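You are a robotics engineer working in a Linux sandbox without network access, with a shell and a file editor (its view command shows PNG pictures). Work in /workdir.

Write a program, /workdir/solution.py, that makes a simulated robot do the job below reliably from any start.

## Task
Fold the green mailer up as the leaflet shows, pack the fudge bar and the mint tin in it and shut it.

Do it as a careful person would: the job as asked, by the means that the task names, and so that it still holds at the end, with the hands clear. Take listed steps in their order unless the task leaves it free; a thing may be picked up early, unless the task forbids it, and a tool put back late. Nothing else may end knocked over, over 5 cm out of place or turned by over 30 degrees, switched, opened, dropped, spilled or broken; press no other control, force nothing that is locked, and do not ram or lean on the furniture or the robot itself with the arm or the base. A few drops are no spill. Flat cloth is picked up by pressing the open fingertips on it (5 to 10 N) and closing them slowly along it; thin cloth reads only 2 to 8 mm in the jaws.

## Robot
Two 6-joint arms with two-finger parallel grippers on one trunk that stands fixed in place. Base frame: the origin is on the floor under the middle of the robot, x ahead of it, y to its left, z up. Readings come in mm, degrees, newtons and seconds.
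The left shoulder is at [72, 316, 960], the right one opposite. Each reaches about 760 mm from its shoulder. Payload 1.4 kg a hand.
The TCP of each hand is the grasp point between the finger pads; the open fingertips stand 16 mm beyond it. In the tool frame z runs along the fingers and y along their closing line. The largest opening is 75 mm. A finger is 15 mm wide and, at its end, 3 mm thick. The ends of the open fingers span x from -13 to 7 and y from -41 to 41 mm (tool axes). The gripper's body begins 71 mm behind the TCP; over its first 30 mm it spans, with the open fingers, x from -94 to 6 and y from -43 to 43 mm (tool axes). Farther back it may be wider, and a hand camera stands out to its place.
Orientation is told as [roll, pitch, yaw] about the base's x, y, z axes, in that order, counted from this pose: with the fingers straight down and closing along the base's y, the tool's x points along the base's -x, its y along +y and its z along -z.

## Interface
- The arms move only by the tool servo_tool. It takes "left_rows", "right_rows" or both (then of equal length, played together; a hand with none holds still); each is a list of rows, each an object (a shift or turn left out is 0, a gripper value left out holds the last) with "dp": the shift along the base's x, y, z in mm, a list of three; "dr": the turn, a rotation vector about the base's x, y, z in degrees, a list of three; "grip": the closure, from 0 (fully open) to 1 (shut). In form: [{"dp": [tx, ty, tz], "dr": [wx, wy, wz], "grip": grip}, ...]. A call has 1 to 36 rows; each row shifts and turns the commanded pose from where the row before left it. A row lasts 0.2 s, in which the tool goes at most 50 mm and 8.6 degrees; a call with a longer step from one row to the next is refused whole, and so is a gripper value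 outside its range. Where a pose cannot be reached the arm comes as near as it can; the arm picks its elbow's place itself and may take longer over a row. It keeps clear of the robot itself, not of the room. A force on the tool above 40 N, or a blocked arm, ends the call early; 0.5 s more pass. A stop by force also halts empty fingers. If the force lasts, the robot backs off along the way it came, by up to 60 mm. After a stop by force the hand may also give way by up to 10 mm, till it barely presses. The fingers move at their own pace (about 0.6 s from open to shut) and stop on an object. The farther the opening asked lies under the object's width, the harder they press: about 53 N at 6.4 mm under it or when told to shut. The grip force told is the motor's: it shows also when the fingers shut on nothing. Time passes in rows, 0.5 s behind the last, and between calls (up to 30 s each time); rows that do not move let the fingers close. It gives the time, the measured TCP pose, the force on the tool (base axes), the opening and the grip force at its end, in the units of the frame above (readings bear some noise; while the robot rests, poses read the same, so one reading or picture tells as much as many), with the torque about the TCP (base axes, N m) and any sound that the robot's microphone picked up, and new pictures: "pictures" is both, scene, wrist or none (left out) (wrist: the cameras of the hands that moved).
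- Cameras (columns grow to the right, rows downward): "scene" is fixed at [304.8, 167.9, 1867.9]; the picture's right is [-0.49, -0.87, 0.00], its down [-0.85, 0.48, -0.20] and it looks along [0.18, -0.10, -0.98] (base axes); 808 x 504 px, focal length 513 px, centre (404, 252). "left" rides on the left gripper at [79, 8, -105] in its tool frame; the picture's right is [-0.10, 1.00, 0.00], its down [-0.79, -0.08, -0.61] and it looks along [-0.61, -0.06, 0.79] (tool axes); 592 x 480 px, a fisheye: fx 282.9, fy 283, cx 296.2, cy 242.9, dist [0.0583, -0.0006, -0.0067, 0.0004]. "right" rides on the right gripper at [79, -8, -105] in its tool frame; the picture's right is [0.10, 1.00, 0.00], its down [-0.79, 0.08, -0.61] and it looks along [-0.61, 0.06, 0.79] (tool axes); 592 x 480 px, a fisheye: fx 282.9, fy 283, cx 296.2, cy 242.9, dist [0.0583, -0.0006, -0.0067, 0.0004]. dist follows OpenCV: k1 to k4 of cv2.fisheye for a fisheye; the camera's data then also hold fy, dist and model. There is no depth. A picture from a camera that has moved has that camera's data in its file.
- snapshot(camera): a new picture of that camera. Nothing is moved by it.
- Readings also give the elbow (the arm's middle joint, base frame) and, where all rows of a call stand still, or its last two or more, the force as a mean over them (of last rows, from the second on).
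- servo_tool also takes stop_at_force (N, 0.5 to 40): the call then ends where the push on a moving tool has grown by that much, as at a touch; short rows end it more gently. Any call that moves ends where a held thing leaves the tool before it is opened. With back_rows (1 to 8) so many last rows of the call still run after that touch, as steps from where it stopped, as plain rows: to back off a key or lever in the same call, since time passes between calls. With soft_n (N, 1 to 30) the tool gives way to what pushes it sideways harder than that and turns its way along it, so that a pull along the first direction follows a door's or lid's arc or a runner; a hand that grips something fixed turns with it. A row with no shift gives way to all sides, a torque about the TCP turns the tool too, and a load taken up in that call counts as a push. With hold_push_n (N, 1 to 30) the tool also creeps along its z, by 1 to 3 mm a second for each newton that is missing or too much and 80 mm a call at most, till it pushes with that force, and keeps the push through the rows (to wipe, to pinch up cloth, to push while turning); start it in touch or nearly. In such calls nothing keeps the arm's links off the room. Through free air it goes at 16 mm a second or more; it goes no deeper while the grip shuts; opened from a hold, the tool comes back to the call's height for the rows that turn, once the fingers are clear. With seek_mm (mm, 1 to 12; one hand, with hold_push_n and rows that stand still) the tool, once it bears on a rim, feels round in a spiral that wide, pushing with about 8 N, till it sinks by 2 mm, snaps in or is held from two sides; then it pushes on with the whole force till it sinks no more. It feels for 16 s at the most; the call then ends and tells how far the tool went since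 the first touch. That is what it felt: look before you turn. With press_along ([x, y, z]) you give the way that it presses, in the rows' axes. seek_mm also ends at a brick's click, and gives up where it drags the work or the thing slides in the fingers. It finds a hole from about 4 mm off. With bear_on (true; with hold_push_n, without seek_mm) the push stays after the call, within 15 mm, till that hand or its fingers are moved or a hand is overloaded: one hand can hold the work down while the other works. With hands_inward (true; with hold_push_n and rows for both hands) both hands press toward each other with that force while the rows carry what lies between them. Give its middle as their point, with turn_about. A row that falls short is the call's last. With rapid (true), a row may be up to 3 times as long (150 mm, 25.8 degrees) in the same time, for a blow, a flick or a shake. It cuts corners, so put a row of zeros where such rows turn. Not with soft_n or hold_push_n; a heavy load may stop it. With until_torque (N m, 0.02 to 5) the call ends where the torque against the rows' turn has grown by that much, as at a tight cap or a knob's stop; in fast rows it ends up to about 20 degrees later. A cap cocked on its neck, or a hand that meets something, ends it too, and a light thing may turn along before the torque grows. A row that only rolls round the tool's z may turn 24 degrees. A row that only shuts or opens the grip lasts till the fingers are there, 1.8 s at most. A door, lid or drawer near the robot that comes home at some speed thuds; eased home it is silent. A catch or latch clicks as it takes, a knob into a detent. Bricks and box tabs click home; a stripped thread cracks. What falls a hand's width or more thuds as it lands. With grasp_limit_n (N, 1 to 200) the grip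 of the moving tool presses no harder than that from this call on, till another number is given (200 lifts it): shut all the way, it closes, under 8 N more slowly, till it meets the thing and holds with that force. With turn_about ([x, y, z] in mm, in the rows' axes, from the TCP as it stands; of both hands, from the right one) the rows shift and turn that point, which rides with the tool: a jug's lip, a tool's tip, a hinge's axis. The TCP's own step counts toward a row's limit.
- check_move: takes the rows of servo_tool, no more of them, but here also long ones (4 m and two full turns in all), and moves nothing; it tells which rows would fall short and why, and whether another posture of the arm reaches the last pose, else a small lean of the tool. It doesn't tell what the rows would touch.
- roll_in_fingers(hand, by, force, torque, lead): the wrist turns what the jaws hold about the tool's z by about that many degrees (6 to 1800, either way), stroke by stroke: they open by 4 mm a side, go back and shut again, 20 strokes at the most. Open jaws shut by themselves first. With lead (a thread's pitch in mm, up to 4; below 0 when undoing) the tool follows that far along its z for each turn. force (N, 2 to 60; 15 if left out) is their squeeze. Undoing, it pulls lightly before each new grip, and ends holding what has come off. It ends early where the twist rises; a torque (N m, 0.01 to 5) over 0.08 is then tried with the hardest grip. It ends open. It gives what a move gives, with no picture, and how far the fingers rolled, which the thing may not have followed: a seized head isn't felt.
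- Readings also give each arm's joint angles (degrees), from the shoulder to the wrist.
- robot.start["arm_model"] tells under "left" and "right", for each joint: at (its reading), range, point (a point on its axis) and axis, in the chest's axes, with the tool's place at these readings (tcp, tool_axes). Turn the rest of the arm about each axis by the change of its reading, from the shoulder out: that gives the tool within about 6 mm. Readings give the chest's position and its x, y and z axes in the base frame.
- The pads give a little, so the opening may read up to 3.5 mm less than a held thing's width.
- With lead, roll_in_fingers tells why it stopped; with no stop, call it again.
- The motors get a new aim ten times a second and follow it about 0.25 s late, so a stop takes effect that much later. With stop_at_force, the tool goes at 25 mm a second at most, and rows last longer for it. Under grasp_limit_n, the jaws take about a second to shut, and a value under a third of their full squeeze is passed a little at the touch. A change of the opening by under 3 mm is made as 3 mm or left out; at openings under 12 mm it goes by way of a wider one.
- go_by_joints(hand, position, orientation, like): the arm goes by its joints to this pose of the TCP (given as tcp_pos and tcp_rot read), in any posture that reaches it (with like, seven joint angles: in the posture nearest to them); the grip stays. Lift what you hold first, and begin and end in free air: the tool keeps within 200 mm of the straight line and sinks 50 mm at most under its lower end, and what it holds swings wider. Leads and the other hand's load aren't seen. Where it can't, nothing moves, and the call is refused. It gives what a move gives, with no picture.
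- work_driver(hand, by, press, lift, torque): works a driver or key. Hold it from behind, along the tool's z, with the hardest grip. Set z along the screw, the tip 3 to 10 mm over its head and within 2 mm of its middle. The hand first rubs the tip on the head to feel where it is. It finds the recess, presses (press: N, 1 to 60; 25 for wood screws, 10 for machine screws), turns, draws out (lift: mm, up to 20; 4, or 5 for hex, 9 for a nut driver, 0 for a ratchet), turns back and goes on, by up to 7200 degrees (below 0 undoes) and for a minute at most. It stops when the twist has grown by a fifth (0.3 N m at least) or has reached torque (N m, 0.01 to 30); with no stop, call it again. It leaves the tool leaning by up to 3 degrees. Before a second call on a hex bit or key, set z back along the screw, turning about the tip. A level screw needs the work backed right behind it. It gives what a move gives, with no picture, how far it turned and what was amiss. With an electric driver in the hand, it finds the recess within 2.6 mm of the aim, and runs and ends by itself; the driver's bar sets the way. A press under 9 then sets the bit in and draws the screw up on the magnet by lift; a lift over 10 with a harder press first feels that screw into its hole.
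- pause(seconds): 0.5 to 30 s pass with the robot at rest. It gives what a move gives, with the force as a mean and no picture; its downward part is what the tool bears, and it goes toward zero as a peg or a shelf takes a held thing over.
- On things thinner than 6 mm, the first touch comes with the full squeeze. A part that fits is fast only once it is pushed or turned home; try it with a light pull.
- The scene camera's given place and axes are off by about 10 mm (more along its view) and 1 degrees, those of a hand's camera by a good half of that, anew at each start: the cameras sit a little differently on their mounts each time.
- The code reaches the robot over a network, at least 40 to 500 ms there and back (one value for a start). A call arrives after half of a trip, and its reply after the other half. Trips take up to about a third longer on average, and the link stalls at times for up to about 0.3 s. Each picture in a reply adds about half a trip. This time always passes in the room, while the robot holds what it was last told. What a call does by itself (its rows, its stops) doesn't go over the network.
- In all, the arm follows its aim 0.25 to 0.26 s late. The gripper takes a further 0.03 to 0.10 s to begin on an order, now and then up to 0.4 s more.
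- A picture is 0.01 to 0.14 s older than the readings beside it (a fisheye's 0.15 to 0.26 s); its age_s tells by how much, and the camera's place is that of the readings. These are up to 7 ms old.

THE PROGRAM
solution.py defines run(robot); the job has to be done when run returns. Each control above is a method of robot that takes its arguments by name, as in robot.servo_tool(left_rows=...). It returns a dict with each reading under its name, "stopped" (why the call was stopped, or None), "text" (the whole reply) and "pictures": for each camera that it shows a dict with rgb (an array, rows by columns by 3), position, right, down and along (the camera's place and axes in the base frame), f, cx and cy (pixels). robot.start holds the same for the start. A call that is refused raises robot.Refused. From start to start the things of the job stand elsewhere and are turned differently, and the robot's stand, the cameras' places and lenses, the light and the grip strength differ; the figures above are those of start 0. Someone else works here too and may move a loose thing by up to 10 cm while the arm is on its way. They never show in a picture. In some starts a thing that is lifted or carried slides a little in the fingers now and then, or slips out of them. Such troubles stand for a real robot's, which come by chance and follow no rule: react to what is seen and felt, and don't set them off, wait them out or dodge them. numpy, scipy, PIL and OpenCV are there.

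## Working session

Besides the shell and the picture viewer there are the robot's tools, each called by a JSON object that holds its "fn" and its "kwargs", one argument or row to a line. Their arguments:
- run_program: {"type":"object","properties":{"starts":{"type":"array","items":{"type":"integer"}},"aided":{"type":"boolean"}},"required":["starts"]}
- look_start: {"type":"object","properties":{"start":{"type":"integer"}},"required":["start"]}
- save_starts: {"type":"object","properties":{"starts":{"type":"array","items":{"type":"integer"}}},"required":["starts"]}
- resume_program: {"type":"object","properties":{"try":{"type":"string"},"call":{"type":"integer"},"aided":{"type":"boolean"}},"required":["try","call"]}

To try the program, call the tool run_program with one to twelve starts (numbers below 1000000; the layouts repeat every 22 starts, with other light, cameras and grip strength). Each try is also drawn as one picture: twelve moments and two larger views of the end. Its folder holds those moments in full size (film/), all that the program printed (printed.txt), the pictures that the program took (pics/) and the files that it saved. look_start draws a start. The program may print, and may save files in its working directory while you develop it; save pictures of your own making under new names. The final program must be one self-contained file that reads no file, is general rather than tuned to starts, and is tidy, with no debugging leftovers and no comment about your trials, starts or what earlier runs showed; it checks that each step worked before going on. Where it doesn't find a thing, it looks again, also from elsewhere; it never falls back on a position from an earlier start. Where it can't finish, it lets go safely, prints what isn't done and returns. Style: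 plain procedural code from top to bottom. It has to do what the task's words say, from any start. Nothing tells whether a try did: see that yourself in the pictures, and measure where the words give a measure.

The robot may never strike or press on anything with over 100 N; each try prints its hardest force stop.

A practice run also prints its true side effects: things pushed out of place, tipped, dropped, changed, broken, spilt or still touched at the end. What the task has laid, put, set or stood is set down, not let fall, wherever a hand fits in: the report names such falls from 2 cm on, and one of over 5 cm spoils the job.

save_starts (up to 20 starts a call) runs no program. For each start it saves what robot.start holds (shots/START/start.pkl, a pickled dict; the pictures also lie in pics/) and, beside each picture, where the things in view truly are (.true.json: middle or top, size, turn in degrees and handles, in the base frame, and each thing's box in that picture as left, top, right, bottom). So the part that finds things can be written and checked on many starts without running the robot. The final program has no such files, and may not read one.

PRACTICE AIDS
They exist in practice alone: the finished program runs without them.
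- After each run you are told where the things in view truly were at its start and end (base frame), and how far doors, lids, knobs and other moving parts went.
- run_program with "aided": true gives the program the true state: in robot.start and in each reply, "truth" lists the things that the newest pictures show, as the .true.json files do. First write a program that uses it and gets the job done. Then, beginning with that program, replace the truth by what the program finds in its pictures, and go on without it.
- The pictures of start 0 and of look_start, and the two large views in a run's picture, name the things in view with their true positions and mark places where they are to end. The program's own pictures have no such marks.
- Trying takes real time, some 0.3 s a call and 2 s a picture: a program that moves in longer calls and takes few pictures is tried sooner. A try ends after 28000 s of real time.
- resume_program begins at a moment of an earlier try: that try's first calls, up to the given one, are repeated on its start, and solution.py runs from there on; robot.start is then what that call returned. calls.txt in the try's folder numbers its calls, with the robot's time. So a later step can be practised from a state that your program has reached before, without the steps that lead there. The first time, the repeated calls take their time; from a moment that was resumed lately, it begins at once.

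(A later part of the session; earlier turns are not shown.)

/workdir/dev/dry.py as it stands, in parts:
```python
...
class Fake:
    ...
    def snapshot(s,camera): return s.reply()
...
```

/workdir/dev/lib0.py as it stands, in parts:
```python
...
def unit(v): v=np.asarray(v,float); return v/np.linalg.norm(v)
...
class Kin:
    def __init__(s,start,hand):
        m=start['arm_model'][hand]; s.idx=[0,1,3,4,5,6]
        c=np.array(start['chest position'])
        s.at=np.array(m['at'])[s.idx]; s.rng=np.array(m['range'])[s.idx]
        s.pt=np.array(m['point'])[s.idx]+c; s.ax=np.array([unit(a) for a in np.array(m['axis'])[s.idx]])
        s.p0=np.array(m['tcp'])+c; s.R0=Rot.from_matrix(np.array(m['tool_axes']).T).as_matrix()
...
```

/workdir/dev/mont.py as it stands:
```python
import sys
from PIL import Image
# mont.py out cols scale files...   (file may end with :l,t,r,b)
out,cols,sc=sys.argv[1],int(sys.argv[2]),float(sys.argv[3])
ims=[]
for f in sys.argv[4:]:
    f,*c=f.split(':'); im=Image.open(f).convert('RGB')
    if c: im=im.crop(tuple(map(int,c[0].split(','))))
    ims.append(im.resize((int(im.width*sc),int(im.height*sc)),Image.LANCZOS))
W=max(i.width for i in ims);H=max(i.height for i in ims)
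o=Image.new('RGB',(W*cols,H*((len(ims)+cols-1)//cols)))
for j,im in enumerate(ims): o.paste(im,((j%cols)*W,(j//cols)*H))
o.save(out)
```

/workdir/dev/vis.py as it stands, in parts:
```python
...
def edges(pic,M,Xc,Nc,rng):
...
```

{"fn": "run_program", "kwargs": {
  "starts": [10],
  "aided": true
}}

```text
start 10: the program ran to its end; ended at 33 s after 20 calls; force stops 0; side effects: none; picture: runs/018_start10/film.png
truly, at the start (base frame, mm): green mailer middle [370.0, 43.0, 741.0], turned -87.0 degrees; fudge bar middle [411.0, 405.0, 749.0], turned 73.0 degrees; green mailer inside top [374.0, 44.0, 743.0], turned -87.0 degrees; mint tin middle [389.0, -255.0, 749.0], turned -39.0 degrees; green mailer right front ear middle [290.0, -76.0, 741.0], turned to -0.0 degrees (shut 90.0, open 0.0); green mailer front wall middle [283.0, 39.0, 741.0], turned to 0.0 degrees (shut 90.0, open 0.0); green mailer right outer wall middle [377.0, -81.0, 741.0], turned to -0.0 degrees (shut 90.0, open 0.0); green mailer right wall top middle [379.0, -116.0, 741.0], turned to 0.0 degrees (shut 90.0, open 0.0); green mailer right inner wall middle [381.0, -150.0, 741.0], turned to 0.0 degrees (shut 90.0, open 0.0); green mailer right back ear middle [463.0, -67.0, 741.0], turned to 0.0 degrees (shut 90.0, open 0.0); green mailer left front ear middle [278.0, 154.0, 741.0], turned to -0.0 degrees (shut 90.0, open 0.0); green mailer left inner wall middle [360.0, 237.0, 741.0], turned to 0.0 degrees (shut 90.0, open 0.0); green mailer back wall middle [459.0, 48.0, 741.0], turned to -0.0 degrees (shut 90.0, open 0.0); green mailer left outer wall middle [364.0, 168.0, 741.0], turned to -0.0 degrees (shut 90.0, open 0.0); green mailer left wall top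 middle [362.0, 203.0, 741.0], turned to 0.0 degrees (shut 90.0, open 0.0); green mailer right lid wing middle [551.0, -53.0, 741.0], turned to 0.0 degrees (shut 90.0, open 0.0)
truly, at the end (base frame, mm): green mailer middle [380.0, 27.0, 742.0], turned -84.0 degrees; fudge bar middle [411.0, 405.0, 749.0], turned 73.0 degrees; green mailer inside top [384.0, 27.0, 743.0], turned -84.0 degrees; mint tin middle [389.0, -255.0, 749.0], turned -39.0 degrees; green mailer left wall top middle [364.0, 186.0, 742.0], turned to -0.1 degrees (shut 90.0, open 0.0); green mailer left inner wall middle [361.0, 220.0, 742.0], turned to 0.0 degrees (shut 90.0, open 0.0); green mailer right wall top middle [395.0, -132.0, 742.0], turned to -0.0 degrees (shut 90.0, open 0.0); green mailer right inner wall middle [398.0, -167.0, 742.0], turned to 0.0 degrees (shut 90.0, open 0.0); green mailer right outer wall middle [392.0, -98.0, 742.0], turned to 0.0 degrees (shut 90.0, open 0.0); green mailer left outer wall middle [367.0, 151.0, 742.0], turned to 0.0 degrees (shut 90.0, open 0.0); green mailer right back ear middle [477.0, -79.0, 742.0], turned to 0.0 degrees (shut 90.0, open 0.0); green mailer left front ear middle [282.0, 133.0, 742.0], turned to 0.0 degrees (shut 90.0, open 0.0); green mailer right front ear middle [305.0, -96.0, 742.0], turned to 0.0 degrees (shut 90.0, open 0.0); green mailer left back ear middle [455.0, 149.0, 742.0], turned to 0.0 degrees (shut 90.0, open 0.0); green mailer right lid wing middle [564.0, -61.0, 742.0], turned to 0.0 degrees (shut 90.0, open 0.0); green mailer back wall middle [467.0, 35.0, 742.0], turned to -0.0 degrees (shut 90.0, open 0.0)
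truly, parts that move: green mailer right front ear turns from 90 (shut) to 0 (open) degrees: -0 at the start, -0 to -0 on the way, 0 at the end; green mailer front wall turns from 90 (shut) to 0 (open) degrees: 0 at the start, 0 to 0 on the way, 0 at the end; green mailer right outer wall turns from 90 (shut) to 0 (open) degrees: -0 at the start, -0 to -0 on the way, 0 at the end; green mailer right wall top turns from 90 (shut) to 0 (open) degrees: 0 at the start, -0.1 to 0 on the way, -0 at the end; green mailer right inner wall turns from 90 (shut) to 0 (open) degrees: 0 at the start, 0 to 0.1 on the way, 0 at the end; green mailer right back ear turns from 90 (shut) to 0 (open) degrees: 0 at the start, 0 to 0 on the way, 0 at the end; green mailer left front ear turns from 90 (shut) to 0 (open) degrees: -0 at the start, -0 to -0 on the way, 0 at the end; green mailer left inner wall turns from 90 (shut) to 0 (open) degrees: 0 at the start, 0 to 0.1 on the way, 0 at the end
```

```bash
cd /workdir; cat runs/018*/log.txt
```

```text
1 pre l:248,480,950 e-2,0,0 F-1,-1,0 r:370,41,808 e-0,-2,2 F-5,-6,1 box370,43,741,-87 
2 down r:371,44,760 e1,1,8 F2,0,3 box370,43,741,-87 
3 drag r:373,25,761 e3,12,9 F3,4,2 box370,35,742,-86 
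4 rot r:365,12,760 e-5,-1,8 F-7,-6,4 box374,30,741,-85 
5 rot r:378,17,760 e8,4,8 F-2,-1,3 box374,30,742,-85 
6 up r:370,10,811 e0,-2,-5 F-2,-3,-2 box374,30,742,-85 
7 pre r:409,-73,804 e-1,0,-1 F4,2,-0 box374,30,742,-85 
8 pre l:338,135,806 e-0,2,1 F-5,2,0 r:409,-74,804 e-1,-0,-2 F3,1,-0 box374,30,742,-85 
9 down l:340,133,760 e2,-0,10 F-1,1,6 r:411,-72,758 e1,1,7 F-2,-1,3 box374,30,741,-85 
10 rot l:343,136,760 e-12,-2,9 F-3,2,6 r:409,-71,758 e16,7,8 F8,2,1 box374,30,741,-85 
11 rot l:353,137,760 e-21,-3,10 F-6,1,6 r:392,-76,758 e18,4,8 F3,1,1 box374,29,742,-89 
12 rot l:372,136,760 e-20,-2,10 F-4,1,2 r:373,-74,758 e18,4,8 F3,-0,2 box377,29,741,-95 
13 rot l:393,132,760 e-17,-1,10 F-9,1,6 r:355,-70,758 e17,4,8 F2,-0,1 box380,28,742,-102 
14 up l:407,131,804 e-3,-2,-1 F3,-0,-1 r:338,-74,801 e-0,-1,-4 F0,-0,-1 box380,28,742,-102 
15 pre l:424,196,807 e-0,-1,1 F-4,0,0 r:336,-141,803 e-0,0,-3 F2,1,-1 box380,28,742,-102 
16 down l:425,195,759 e1,-1,9 F-2,0,4 r:337,-141,757 e1,0,7 F-1,-0,5 box380,28,742,-102 
17 rot l:417,198,760 e22,-4,10 F4,0,4 r:349,-144,757 e-16,2,7 F-5,-0,4 box382,28,742,-100 
18 rot l:391,199,761 e26,-3,10 F3,-1,3 r:380,-144,757 e-14,2,7 F-7,-1,4 box382,29,742,-92 
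19 rot l:364,194,761 e28,-3,11 F6,2,4 r:413,-140,757 e-11,1,7 F-8,-2,4 box381,26,742,-85 
20 up l:334,196,802 e-2,-1,-3 F0,1,-4 r:422,-137,803 e-2,4,-2 F4,1,-1 box380,27,742,-84 
```

```bash
cd /workdir; sed -i 's/- radii_a\[:, None\] - radii_b).min()/- radii_a[:, None] - radii_b).min(initial=1000)/' dev/parts/30_arms.py; python3 /tmp/t1.py
```

```text
4 <module>:6 l e2,-1,1 w-2 box354,-18,-86 |  
6 <module>:7 l e4,2,26 w-2 box354,-18,-86 | lf+1_0>floor:18  
9 <module>:9 r e-2,0,1 w75 box354,-18,-86 | lf+1_0>floor:17  
10 <module>:10 r e1,4,4 w75 box354,-18,-86 | lf+1_0>floor:15 rf-1_0>table:4  
12 <module>:10 r e17,5,2 w75 box354,-18,-86 | rf-1_0>table:13 lf+1_0>floor:14 rf-1_0>ri:4  
14 <module>:11 r e0,4,3 w75 box354,-18,-86 rt=46 ri=56^60 | rf-1_0>table:1 lf+1_0>floor:13 rf-1_0>ri:8  
17 <module>:12 r e-0,-0,1 w75 box354,-19,-86 rt=21 ri=29 | lf+1_0>floor:13 rf-1_0>ri:2  
18 <module>:13 r e-1,-1,-1 w-2 box354,-19,-86 | lf+1_0>floor:12  
20 <module>:13 r e3,1,-2 w-2 box354,-19,-86 ro=4 rt=35 ri=42 | lf+1_0>floor:6 rf+1_0>ri:1  
21 <module>:14 r e6,1,-2 w-2 box354,-19,-86 rt=83 ri=61 | lf+1_0>floor:6 rf+1_0>ri:2 rf-1_0>ri:3  
22 <module>:14 r e3,2,1 w-2 box354,-19,-86 ro=30 rt=81 | lf+1_0>floor:6 rf-1_0>ri:3  
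24 <module>:14 r e2,3,1 w-2 box354,-19,-86 ro=45 rt=77 | lf+1_0>floor:6 rf-1_0>ri:2  
25 <module>:14 r e0,4,5 w-2 box354,-19,-86 ro=34 rt=74 ri=62 | lf+1_0>floor:7 rf-1_0>ri:27 rf-1_1>ri:27  
26 <module>:14 r e3,5,6 w-2 box354,-19,-86 rt=86 ri=56 | lf+1_0>floor:12 rf-1_1>ri:1 rplate>rt:6  
3.1490087509155273 25.799999999999976
```

View /tmp/s.png

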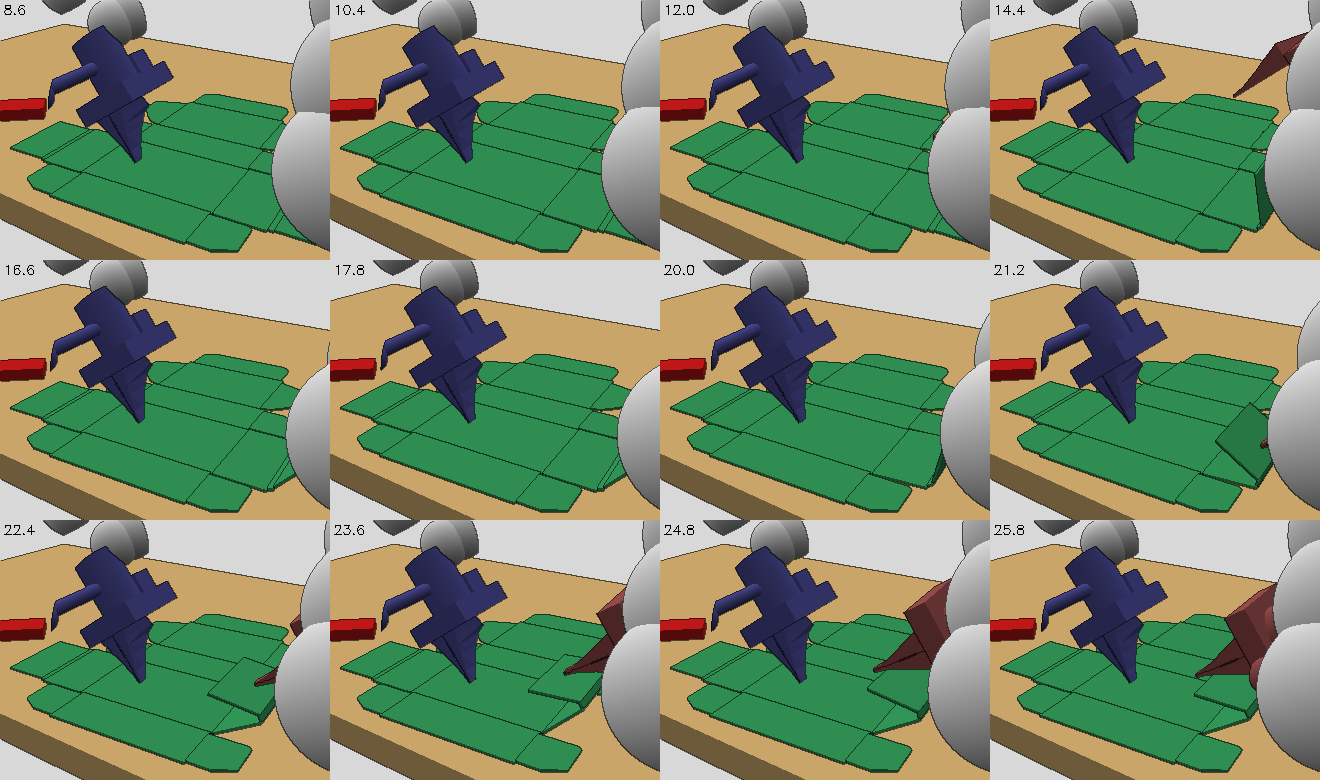

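```bash
cd /workdir; cat > /tmp/c1.py <<'E'
import sys,json; sys.path.insert(0,'/workdir/dev')
from vis import *
for n in range(20):
    s=pickle.load(open(f'/workdir/shots/{n}/start.pkl','rb')); o=[]
    for c in('scene','left','right'):
        f=cv2.GaussianBlur(s['pictures'][c]['rgb'].astype(np.float32),(0,0),1); sm=f.sum(2)+25; g=(f[...,1]-f[...,0])/sm; w=(f[...,0]-f[...,2])/sm; gb=(f[...,1]-f[...,2])/sm
        G=cv2.erode((g>.09).astype(np.uint8),np.ones((5,5)))>0; W=cv2.erode(((w>.1)&(g>-.15)&(sm>250)).astype(np.uint8),np.ones((7,7)))>0
        t='G%.2f/%.2f '%(np.median(g[G]),np.median(gb[G])) if G.sum()>50 else 'G- '
        t+='W%.2f/%.2f'%(np.median(w[W]),np.median(g[W])) if W.sum()>50 else 'W-'
        if c!='scene': t+=' K%.2f/%.2f'%(np.median(w[400:430,220:380]),np.median(g[400:430,220:380]))
        o.append(t)
    T=json.load(open(f'/workdir/shots/{n}/pics/000_scene.true.json'))['things']; t=[t for t in T if t['name']=='green mailer'][0]
    print(n,' | '.join(o),t['centre'][:2],t['yaw'],t['size'][:2],t['foot_top_z'][0])
E
python3 /tmp/c1.py
```

```text
0 G0.14/0.10 W0.18/-0.07 | G0.13/0.10 W0.18/-0.07 K0.00/-0.00 | G0.13/0.10 W0.18/-0.07 K-0.00/0.00 [486.0, 256.0] -158.0 [186.0, 113.0] 740.0
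1 G0.12/0.09 W0.18/-0.08 | G0.13/0.08 W0.17/-0.08 K0.02/-0.01 | G0.14/0.08 W0.15/-0.06 K0.00/0.00 [363.0, 119.0] -176.0 [186.0, 113.0] 740.0
2 G0.11/0.12 W0.22/-0.11 | G0.13/0.10 W0.19/-0.07 K0.00/-0.00 | G0.12/0.11 W0.20/-0.09 K0.03/-0.02 [416.0, 110.0] -80.0 [186.0, 113.0] 740.0
3 G0.14/0.09 W0.18/-0.08 | G0.13/0.09 W0.18/-0.07 K-0.01/-0.00 | G0.13/0.10 W0.19/-0.08 K0.02/-0.01 [312.0, 98.0] -96.0 [186.0, 113.0] 740.0
4 G0.13/0.11 W0.19/-0.08 | G0.13/0.11 W0.19/-0.07 K0.03/-0.01 | G0.13/0.12 W0.20/-0.08 K0.04/-0.01 [424.0, 114.0] 94.0 [186.0, 113.0] 740.0
5 G0.14/0.11 W0.18/-0.07 | G0.12/0.12 W0.21/-0.09 K0.05/-0.02 | G0.12/0.12 W0.21/-0.09 K0.06/-0.03 [343.0, -16.0] -84.0 [186.0, 113.0] 740.0
6 G0.14/0.07 W0.15/-0.06 | G0.14/0.08 W0.15/-0.06 K-0.01/0.00 | G0.14/0.08 W0.15/-0.06 K0.01/-0.01 [447.0, 123.0] -145.0 [186.0, 113.0] 740.0
7 G0.12/0.12 W0.22/-0.10 | G0.12/0.10 W0.19/-0.09 K0.03/-0.02 | G0.11/0.11 W0.19/-0.08 K0.06/-0.04 [488.0, -33.0] -56.0 [186.0, 113.0] 740.0
8 G0.11/0.13 W0.24/-0.11 | G0.11/0.12 W0.22/-0.10 K0.05/-0.03 | G0.12/0.12 W0.21/-0.09 K0.03/-0.01 [483.0, -111.0] -1.0 [186.0, 113.0] 740.0
9 G0.14/0.10 W0.18/-0.07 | G0.13/0.10 W0.19/-0.08 K0.03/-0.01 | G0.12/0.11 W0.20/-0.09 K0.02/-0.01 [367.0, 81.0] -103.0 [186.0, 113.0] 740.0
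10 G0.12/0.11 W0.20/-0.09 | G0.11/0.12 W0.21/-0.09 K0.05/-0.02 | G0.11/0.12 W0.19/-0.07 K0.06/-0.03 [370.0, 43.0] -87.0 [186.0, 113.0] 740.0
11 G0.14/0.08 W0.15/-0.06 | G0.15/0.08 W0.15/-0.05 K-0.02/0.02 | G0.14/0.09 W0.16/-0.06 K-0.01/0.01 [420.0, -54.0] -97.0 [186.0, 113.0] 740.0
12 G0.15/0.08 W0.15/-0.06 | G0.15/0.08 W0.15/-0.05 K-0.03/0.02 | G0.14/0.09 W0.17/-0.07 K-0.01/0.00 [454.0, 126.0] -92.0 [186.0, 113.0] 740.0
13 G0.14/0.09 W0.17/-0.07 | G0.15/0.09 W0.15/-0.05 K-0.04/0.02 | G0.13/0.11 W0.19/-0.08 K0.04/-0.02 [401.0, 46.0] -73.0 [186.0, 113.0] 740.0
14 G0.13/0.11 W0.20/-0.08 | G0.11/0.12 W0.24/-0.12 K0.07/-0.04 | G0.13/0.10 W0.18/-0.07 K0.00/0.00 [328.0, -155.0] -65.0 [186.0, 113.0] 740.0
15 G0.14/0.10 W0.18/-0.07 | G0.13/0.10 W0.19/-0.08 K0.02/-0.01 | G0.13/0.10 W0.18/-0.07 K0.01/-0.00 [419.0, 20.0] -61.0 [186.0, 113.0] 740.0
16 G0.14/0.10 W0.18/-0.07 | G0.14/0.09 W0.17/-0.06 K-0.00/0.01 | G0.13/0.10 W0.18/-0.08 K0.01/-0.00 [505.0, -84.0] 6.0 [186.0, 113.0] 740.0
17 G0.13/0.09 W0.17/-0.07 | G0.13/0.08 W0.17/-0.07 K0.00/-0.01 | G0.12/0.09 W0.19/-0.09 K0.03/-0.02 [447.0, 124.0] -66.0 [186.0, 113.0] 740.0
18 G0.13/0.12 W0.20/-0.08 | G0.14/0.10 W0.18/-0.07 K0.01/-0.00 | G0.13/0.11 W0.20/-0.08 K0.03/-0.01 [416.0, 43.0] -22.0 [186.0, 113.0] 740.0
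19 G0.14/0.08 W0.16/-0.06 | G0.12/0.09 W0.18/-0.08 K0.00/-0.01 | G0.12/0.08 W0.17/-0.08 K0.01/-0.02 [354.0, -18.0] -86.0 [186.0, 113.0] 740.0
```

```bash
cd /workdir; cat > dev/parts/50_vision.py <<'E'
# ---------------------------------------------------------------- seeing

ITEMS = {"fudge bar": vec(85, 48, 18), "mint tin": vec(76, 48, 18)}
FINGER_POINTS = np.array([[-4.0, -39.0, 0.0], [-4.0, 39.0, 0.0]])


def given_camera(picture):
    axes = squared_up(np.c_[picture["right"], picture["down"], picture["along"]])
    return np.array(picture["position"]) - vec(0, 0, TABLE_HEIGHT), axes


def hand_camera(hand, joints):
    arm = rig.arms[hand]
    position, axes = true_pose(arm, joints)
    return position + axes @ arm.camera[0], axes @ arm.camera[1]


def project(view, points):
    lens = view.lens
    local = (points - view.camera[0]) @ view.camera[1]
    radius = np.hypot(local[..., 0], local[..., 1]) + 1e-9
    angle = np.arctan2(radius, local[..., 2])
    if "dist" in lens:
        spread = angle * np.polyval([*lens["dist"][::-1], 1], np.minimum(angle, 1.5) ** 2)
    else:
        spread = np.tan(np.minimum(angle, 1.4))
    focal = vec(lens["f"], lens.get("fy", lens["f"]))
    return local[..., :2] * (spread / radius)[..., None] * focal + vec(lens["cx"] - 0.5, lens["cy"] - 0.5)


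def sample(image, pixels, order=0):
    return map_coordinates(image, [pixels[..., 1], pixels[..., 0]], order=order, cval=0)


def make_view(name, picture):
    """A picture with its camera's pose, a score for each colour (over 1 where it is that colour),
    and the pixels that no arm hides."""
    view = SimpleNamespace(name=name, lens={k: v for k, v in picture.items() if k != "rgb"},
                           joints={hand: joints_now(hand) for hand in HANDS})
    view.camera = rig.scene_camera if name == "scene" else hand_camera(name, view.joints[name])
    red, green, blue = cv2.split(cv2.GaussianBlur(picture["rgb"].astype(np.float32), (0, 0), 0.7))
    total = red + green + blue + 25
    warmth, redness = (red - blue) / total, (red - green) / total
    like_wood = (warmth > 0.1) & (redness > 0.02) & (redness < 0.17) & (total > 200)
    wood_warmth, wood_total = (np.median(m[like_wood]) if like_wood.sum() > 500 else usual
                               for m, usual in ((warmth, 0.18), (total, 450)))
    mailer = np.minimum((2 * green - red - blue) / total / 0.11, 1.2 - redness / 0.05)
    view.colour = {
        "mailer": mailer,
        "table": np.minimum((warmth - wood_warmth + 0.18) / 0.1, np.minimum(2 - mailer, 2 - redness / 0.22)),
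        "fudge bar": redness / 0.25,
        "mint tin": np.minimum((wood_warmth - warmth) / 0.08, np.minimum(2 - mailer, total / wood_total / 0.55)),
    }
    view.brightness = total / wood_total

    view.clear = np.ones(total.shape, np.uint8)
    if name != "scene":
        view.clear[:] = 0
        cv2.circle(view.clear, (round(picture["cx"]), round(picture["cy"])), 305, 1, -1)
        view.clear[385:] = 0
    for hand, arm in rig.arms.items():
        balls = arm_balls(hand, view.joints[hand] + arm.offsets, width_now(hand)) + arm.shift
        distances = np.linalg.norm(balls - view.camera[0], axis=1)
        ahead = (balls - view.camera[0]) @ view.camera[1][:, 2] > 0.3 * distances
        for pixel, radius, distance, shows in zip(project(view, balls), arm.radii, distances, ahead):
            if shows and distance > 62 and not (hand == name and radius > 16):
                size = picture["f"] * (radius + (0 if hand == name else 6)) / distance
                cv2.circle(view.clear, tuple(pixel.round().astype(int).tolist()), int(size) + 2, 0, -1)
    return view


def take_views(*names):
    return [make_view(name, rig.robot.snapshot(camera=name)["pictures"][name]) for name in names]


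def mailer_faces(place, folds):
    """Each panel as (points of its rim, the rim's directions, half its thickness as a vector)."""
    return [(PANELS[name].rim @ axes.T + origin, PANELS[name].direction @ axes.T, axes[:, 2] * CARD / 2)
            for name, (axes, origin) in panel_frames(place, folds).items()]


def make_cuboid(size):
    square = np.array([[-1, -1], [1, -1], [1, 1], [-1, 1]])
    return [along_outline(np.insert(square, axis, side, axis=1) * (size - vec(1, 1, 1)) / 2 + vec(0, 0, size[2] / 2), 6.0)
            for axis in range(3) for side in (-1, 1)]


CUBOIDS = {name: make_cuboid(size) for name, size in ITEMS.items()}


def item_faces(name, place, height=0.0):
    axes = yawed(place[2])
    return [(rim @ axes.T + vec(place[0], place[1], height), direction @ axes.T, np.zeros(3))
            for rim, direction in CUBOIDS[name]]


def item_points(name, place):
    return np.vstack([face[0] for face in item_faces(name, place)])


def near_rims(view, faces):
    return np.vstack([rim + half * np.sign((view.camera[0] - rim[0]) @ half) for rim, _, half in faces])


def silhouette(view, faces, shrink=1):
    mask = np.zeros([(n + shrink - 1) // shrink for n in view.clear.shape], np.uint8)
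    pixels = (project(view, np.vstack([face[0] for face in faces])) * 8 / shrink).round().astype(np.int32)
    for polygon in np.split(pixels, np.cumsum([len(face[0]) for face in faces])[:-1]):
        cv2.fillPoly(mask, [polygon], 1, shift=3)
    return mask


def find_edges(view, faces, colour, reach, hidden=None):
    """Match the model's outline with the edge of a colour.  Gives the rim points' numbers, the pixels found,
    the outward directions there, and how many points should have shown."""
    points = near_rims(view, faces)
    pixels = project(view, points)
    along = project(view, points + np.vstack([face[1] for face in faces])) - pixels
    lengths = np.linalg.norm(along, axis=1)
    normals = np.c_[along[:, 1], -along[:, 0]] / (lengths[:, None] + 1e-9)
    mask = silhouette(view, faces)
    sides = [sum(sample(mask, pixels + s * d * normals) for d in (3, 5)) for s in (1, -1)]
    normals *= np.where(sides[0] > sides[1], -1, 1)[:, None]
    clear = view.clear if hidden is None else view.clear & ~hidden
    shows = (np.abs(sides[0].astype(int) - sides[1]) == 2) & (lengths > 0.12)
    shows &= (sample(clear, pixels + 4 * normals) > 0) & (sample(clear, pixels - 4 * normals) > 0)
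    numbers = np.flatnonzero(shows)

    steps = np.arange(-reach - 3, reach + 3.01, 0.5)
    probes = pixels[numbers, None] + steps[:, None] * normals[numbers, None]
    score, free = sample(view.colour[colour], probes, 1), sample(clear, probes) > 0
    k = np.arange(6, len(steps) - 6)
    crossing = (score[:, k] >= 1) & (score[:, k + 1] < 1) & (score[:, k - 4] > 1.1) & (score[:, k + 6] < 0.9)
    cost = np.where(crossing & free[:, k + 6], np.abs(steps[k]), np.inf)
    rows = np.flatnonzero(np.isfinite(cost.min(axis=1)))
    best = k[cost[rows].argmin(axis=1)]
    offsets = steps[best] + 0.5 * (score[rows, best] - 1) / (score[rows, best] - score[rows, best + 1])
    found = numbers[rows]
    return found, pixels[found] + offsets[:, None] * normals[found], normals[found], len(numbers)


def edge_errors(view, faces, match):
    numbers, pixels, normals, _ = match
    return ((project(view, near_rims(view, faces)[numbers]) - pixels) * normals).sum(axis=1)


def fit_outline(views, model, guess, spread, colour, reaches=(14, 8, 5, 3), hidden=None):
    """Adjust the numbers that `model` turns into faces till its outline lies on the colour's edges.
    Gives the numbers, and the share of the outline that was found where it should be."""
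    values = np.array(guess, float)
    for reach in reaches:
        faces = model(values)
        matches = [find_edges(view, faces, colour, reach, hidden and hidden[view.name]) for view in views]

        def misfit(trial):
            faces = model(trial)
            errors = [edge_errors(view, faces, match) for view, match in zip(views, matches)]
            return np.concatenate(errors + [(trial - guess) / spread])

        result = least_squares(misfit, values, loss="cauchy", f_scale=reach / 3, x_scale=spread, max_nfev=12)
        values = result.x
    return values, (np.abs(result.fun[:-len(values)]) < 2.5).sum() / max(20, sum(match[3] for match in matches))


def greenness(view):
    """1 where a view shows the mailer's colour, -1 where it shows something else, 0 where it shows nothing."""
    return np.where(view.colour["mailer"] > 1, 1, -1).astype(np.float32) * view.clear


def search_place(views, folds, centre, span, step):
    """The place within `span` (x, y, turn) of `centre` at which the most of the mailer falls on green."""
    points = np.vstack([mailer_points((0, 0, 0), folds)[::9], mailer_points((0, 0, 0), folds, "rim")[::9]])
    grid = np.mgrid[-span[0]:span[0] + 1:step, -span[1]:span[1] + 1:step, 0:1].reshape(3, -1).T + vec(*centre[:2], 0)
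    maps = [cv2.GaussianBlur(greenness(view), (0, 0), 3) for view in views]
    best = (-np.inf, None)
    for turn in centre[2] + np.arange(-span[2], span[2] + 1, step / 2):
        placed = grid[:, None] + points @ yawed(turn).T
        scores = sum(sample(image, project(view, placed)).mean(axis=1) for view, image in zip(views, maps))
        if scores.max() > best[0]:
            best = scores.max(), vec(*grid[scores.argmax(), :2], wrap(turn))
    return best[1]


E
cat > dev/parts/55_calib.py <<'E'
# ---------------------------------------------------------------- learning where the hands truly are

def fit_camera(view, faces):
    """Move a view's camera till the mailer's outline fits."""
    for reach in (24, 16, 10, 6, 4, 3):
        match = find_edges(view, faces, "mailer", reach)
        position, axes = view.camera

        def misfit(change):
            view.camera = position + change[:3], rotation(change[3:]) @ axes
            return np.r_[edge_errors(view, faces, match), change * reach * vec(1, 1, 1, 5, 5, 5) / 100]

        errors = misfit(least_squares(misfit, np.zeros(6), loss="cauchy", f_scale=reach / 4, max_nfev=15).x)
    return match if (np.abs(errors[:-6]) < 2).sum() > max(60, 0.6 * match[3]) else None


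def find_fingertips(views):
    """The pixels of the open fingers' ends: the tops of what is never table or mailer."""
    backdrop = np.max([np.maximum(view.colour["mailer"], view.colour["table"]) for view in views], axis=0)
    dark = cv2.resize(backdrop, None, fx=4, fy=4, interpolation=cv2.INTER_LINEAR) < 1
    dark[:4 * 150] = dark[4 * 290:] = False
    dark[:, :4 * 150] = dark[:, 4 * 450:] = False
    _, labels, stats, _ = cv2.connectedComponentsWithStats(dark.astype(np.uint8))
    tips = []
    for label in 1 + np.argsort(-stats[1:, cv2.CC_STAT_AREA])[:2]:
        rows, columns = np.nonzero(labels == label)
        top = rows < rows.min() + 12
        tips.append((vec(columns[top].mean(), rows[top].mean()) - 1.5) / 4)
    if len(tips) < 2 or not 115 < np.linalg.norm(tips[0] - tips[1]) < 200:
        raise Failed("the fingertips don't show in the hand's camera")
    return np.array(sorted(tips, key=lambda pixel: pixel[0]))


def adjust_arms(views):
    """Fit the arms' joint offsets, their shifts, the cameras' mounts and the blank's place to views of the flat blank."""
    flat = dict.fromkeys(PANELS, 0.0)
    faces = mailer_faces(box.place, flat)
    matches = []
    for view in views:
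        seen_at = search_place([view], flat, box.place, (60, 60, 15), 10)
        turn = yawed(box.place[2] - seen_at[2])
        view.camera = vec(*box.place[:2], 0) + turn @ (view.camera[0] - vec(*seen_at[:2], 0)), turn @ view.camera[1]
        matches.append(fit_camera(view, faces))
    views, matches = [v for v, m in zip(views, matches) if m], [m for m in matches if m]
    if min(sum(view.name == hand for view in views) for hand in HANDS) < 4:
        raise Failed("the hands' cameras don't see enough of the mailer")
    tips = {hand: find_fingertips([view for view in views if view.name == hand]) for hand in HANDS}
    lenses = {view.name: view.lens for view in views}
    place = box.place.copy()
    spread = np.r_[np.tile([0.7, 0.7, 0.7, 3, 3, 3, 12, 12, 12, 10, 10, 10, 0.7, 0.7, 0.7], 2), 30, 30, 5]

    def misfit(change):
        errors = [change / spread]
        for hand, own in zip(HANDS, (change[:15], change[15:30])):
            arm = rig.arms[hand]
            arm.offsets, arm.shift = own[:6], own[6:9]
            arm.camera = arm.mount[0] + own[9:12], arm.mount[1] @ rotation(own[12:])
            in_tool = SimpleNamespace(lens=lenses[hand], camera=arm.camera)
            errors.append((project(in_tool, FINGER_POINTS) - tips[hand]).ravel())
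        box.place = place + change[30:]
        faces = mailer_faces(box.place, flat)
        for view, match in zip(views, matches):
            view.camera = hand_camera(view.name, view.joints[view.name])
            errors.append(0.3 * edge_errors(view, faces, match))
        return np.concatenate(errors)

    change = least_squares(misfit, np.zeros(33), x_scale=spread, max_nfev=8).x
    change = least_squares(misfit, change, x_scale=spread, loss="soft_l1", max_nfev=10).x
    if np.median(np.abs(misfit(change)[41:])) > 0.3 * 1.6:
        raise Failed("the hands' pictures don't agree with each other")
    return views


def lookout_poses(hand, count):
    """Poses, as unlike each other as can be, from which the hand's camera looks at the flat blank."""
    arm, obstacles, target = rig.arms[hand], obstacle_points(), on_box(0, 50, 0)
    options = []
    for heading in range(-75, 76, 25):
        for lean in (-15, 10, 30, 50):
            for back in (-20, 0, 20):
                axes = tool_axes(heading, SIDE[hand] * lean, back)
                sight = axes @ arm.mount[1] @ unit(vec(0, -0.25, 1))
                for distance in (260, 330, 400):
                    position = target - distance * sight - axes @ arm.mount[0]
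                    joints = posture(hand, (position, axes)) if sight[2] < -0.5 and position[2] > 70 else None
                    if joints is not None and min(room_clearance(hand, joints, OPEN, obstacles) - 25,
                                                  self_clearance(hand, joints, OPEN)) > 15:
                        options.append((joints, (position, axes)))
                        break
    chosen = []
    while options and len(chosen) < count:
        taken = [arm.aim] + [joints for joints, _ in chosen]
        novelty = [min(np.linalg.norm((joints - other) * vec(1, 1, 1, 1, 1, 0.5)) for other in taken) for joints, _ in options]
        chosen.append(options.pop(int(np.argmax(novelty))))
    return [pose for _, pose in sorted(chosen, key=lambda option: option[0][5])]


def get_ready(robot):
    rig.robot, rig.reply = robot, robot.start
    rig.arms = {hand: load_arm(hand) for hand in HANDS}
    for hand, arm in rig.arms.items():
        (position, axes), camera = true_pose(arm, arm.zero), given_camera(robot.start["pictures"][hand])
        arm.mount = arm.camera = (camera[0] - position) @ axes, axes.T @ camera[1]
    rig.scene_camera = given_camera(robot.start["pictures"]["scene"])
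    rig.items = {}
    rig.fixtures = np.mgrid[620:621, -450:451:25, 20:321:25].reshape(3, -1).T.astype(float)
    box.folds = dict.fromkeys(PANELS, 0.0)
    box.place = vec(400, 0, 0)


def calibrate():
    """Find the flat blank, and use it as a target for both hands' cameras."""
    for hand in HANDS:
        rest(hand)
    box.place = search_place(take_views("scene", *HANDS), box.folds, vec(420, 50, 0), (220, 380, 180), 20)
    views = []
    for hand in HANDS:
        for pose in lookout_poses(hand, 8):
            travel(hand, pose, OPEN, hold=0.4)
            views += take_views(hand)
        rest(hand)
    views = adjust_arms(views)
    scene, = take_views("scene")
    if fit_camera(scene, mailer_faces(box.place, box.folds)):
        rig.scene_camera = scene.camera
    return views


E
cat > /tmp/t2.py <<'E'
import sys,time; sys.path.insert(0,'/workdir/dev')
from sim import *
np.set_printoptions(precision=1,suppress=True,linewidth=200)
M=build(); globals().update({k:v for k,v in M.__dict__.items() if k[0]!='_'})
for n in (10,12,19):
    st=pickle.load(open(f'/workdir/runs/015_start{n}/start.pkl','rb')); get_ready(types.SimpleNamespace(start=st)); t0=time.time()
    V=[make_view(c,st['pictures'][c]) for c in('scene','left','right')]
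    box.place=search_place(V,box.folds,vec(420,50,0),(220,380,180),20); print(box.place,[(t['centre'],t['yaw']) for t in st['truth'] if t['name']=='green mailer'],time.time()-t0)
    views=[]
    for fn in sorted(glob.glob(f'/workdir/runs/015_start{n}/snap*t.pkl')):
        r,pic,_=pickle.load(open(fn,'rb')); rig.reply=r; h=fn.split('_')[-1][:-4]
        if r[h+'_width']>70: views.append(make_view(h,pic))
    views=adjust_arms(views); print(len(views),box.place,time.time()-t0)
    for h,a in rig.arms.items():
        faces=mailer_faces(box.place,box.folds); e=np.concatenate([edge_errors(v,faces,find_edges(v,faces,'mailer',4)) for v in views if v.name==h])
        tips=find_fingertips([v for v in views if v.name==h])
        print(h,a.offsets,a.shift,a.camera[0]-a.mount[0],rotvec(a.mount[1].T@a.camera[1]),'px %.2f bias %.2f'%(np.median(np.abs(e)),np.median(e)),tips.ravel(),(project(types.SimpleNamespace(lens=[v for v in views if v.name==h][0].lens,camera=a.camera),FINGER_POINTS)-tips).ravel())
    v=views[1]; im=(np.clip(np.dstack([v.colour['table']>1,v.colour['mailer']>1,v.colour['table']>1]),0,1)*150+v.brightness[...,None]*70).clip(0,255)*(.5+.5*v.clear[...,None]); cv2.imwrite(f'/tmp/v{n}.png',im)
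E
python3 /tmp/t2.py; python3 dev/mont.py /tmp/m.png 3 0.8 /tmp/v10.png /tmp/v12.png /tmp/v19.png
```

```text
[380.  50. -80.] [([370.0, 43.0, 741.0], -87.0)] 1.3013741970062256
15 [363.   48.  -86.6] 4.23655104637146
left [-0.1 -0.4 -0.1  2.9  0.9 -2. ] [ 1.7 -0.4 -2.7] [-1.5 -0.1  1.7] [ 0.4 -2.3  2.4] px 0.64 bias -0.06 [218.4 250.7 390.  214. ] [ 16.3 -12.3  -6.2   6.3]
right [-0.  -0.1  0.8  0.7 -1.  -2.5] [0.7 0.7 1. ] [-10.4  10.4   3.5] [ 0.8 -2.7  2.9] px 0.50 bias -0.03 [205.1 222.3 380.7 216.4] [  5.   -7.1 -13.5   3.2]
[440. 130. -90.] [([454.0, 126.0, 741.0], -92.0)] 1.0331249237060547
15 [456.9 124.5 -91.6] 3.264951705932617
left [-0.4  0.1 -0.3 -0.5 -1.2 -0.3] [-1.1  1.1  0.4] [-4.6 -3.1 -4.7] [ 0.1 -0.3 -0.3] px 0.61 bias -0.06 [224.6 214.  379.8 200.3] [ 6.6  8.1 -2.2 10.9]
right [-0.3  0.3 -0.5 -0.3 -0.1 -2.3] [-1.3 -0.2 -5.2] [ 10.5   1.5 -15.5] [-0.3  0.   0.1] px 0.62 bias -0.03 [220.1 215.5 362.8 226.5] [ 4.7  4.9 -7.   4.3]
[340. -10. -90.] [([354.0, -18.0, 741.0], -86.0)] 0.9781436920166016
16 [337.6 -18.5 -86.3] 3.7522499561309814
left [ 0.2 -0.   0.7  2.3  0.6  1.1] [-2.7  2.8  1. ] [-0.6 -4.1  0.1] [-0.1 -0.2 -0.1] px 0.85 bias -0.02 [226.1 223.7 381.8 207.2] [ 6.7  8.6 -0.6 13.6]
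right [ 0.  -0.4  1.2  3.3  0.9 -1.9] [ 3.1 -1.5  1. ] [-9.8  3.  10.4] [ 0.1 -0.5 -0.4] px 0.85 bias 0.01 [211.6 201.2 382.2 215.2] [ 1.1 14.8 -7.4 15.1][ WARN:0@4.570] global loadsave.cpp:1063 imwrite_ Unsupported depth image for selected encoder is fallbacked to CV_8U.
```

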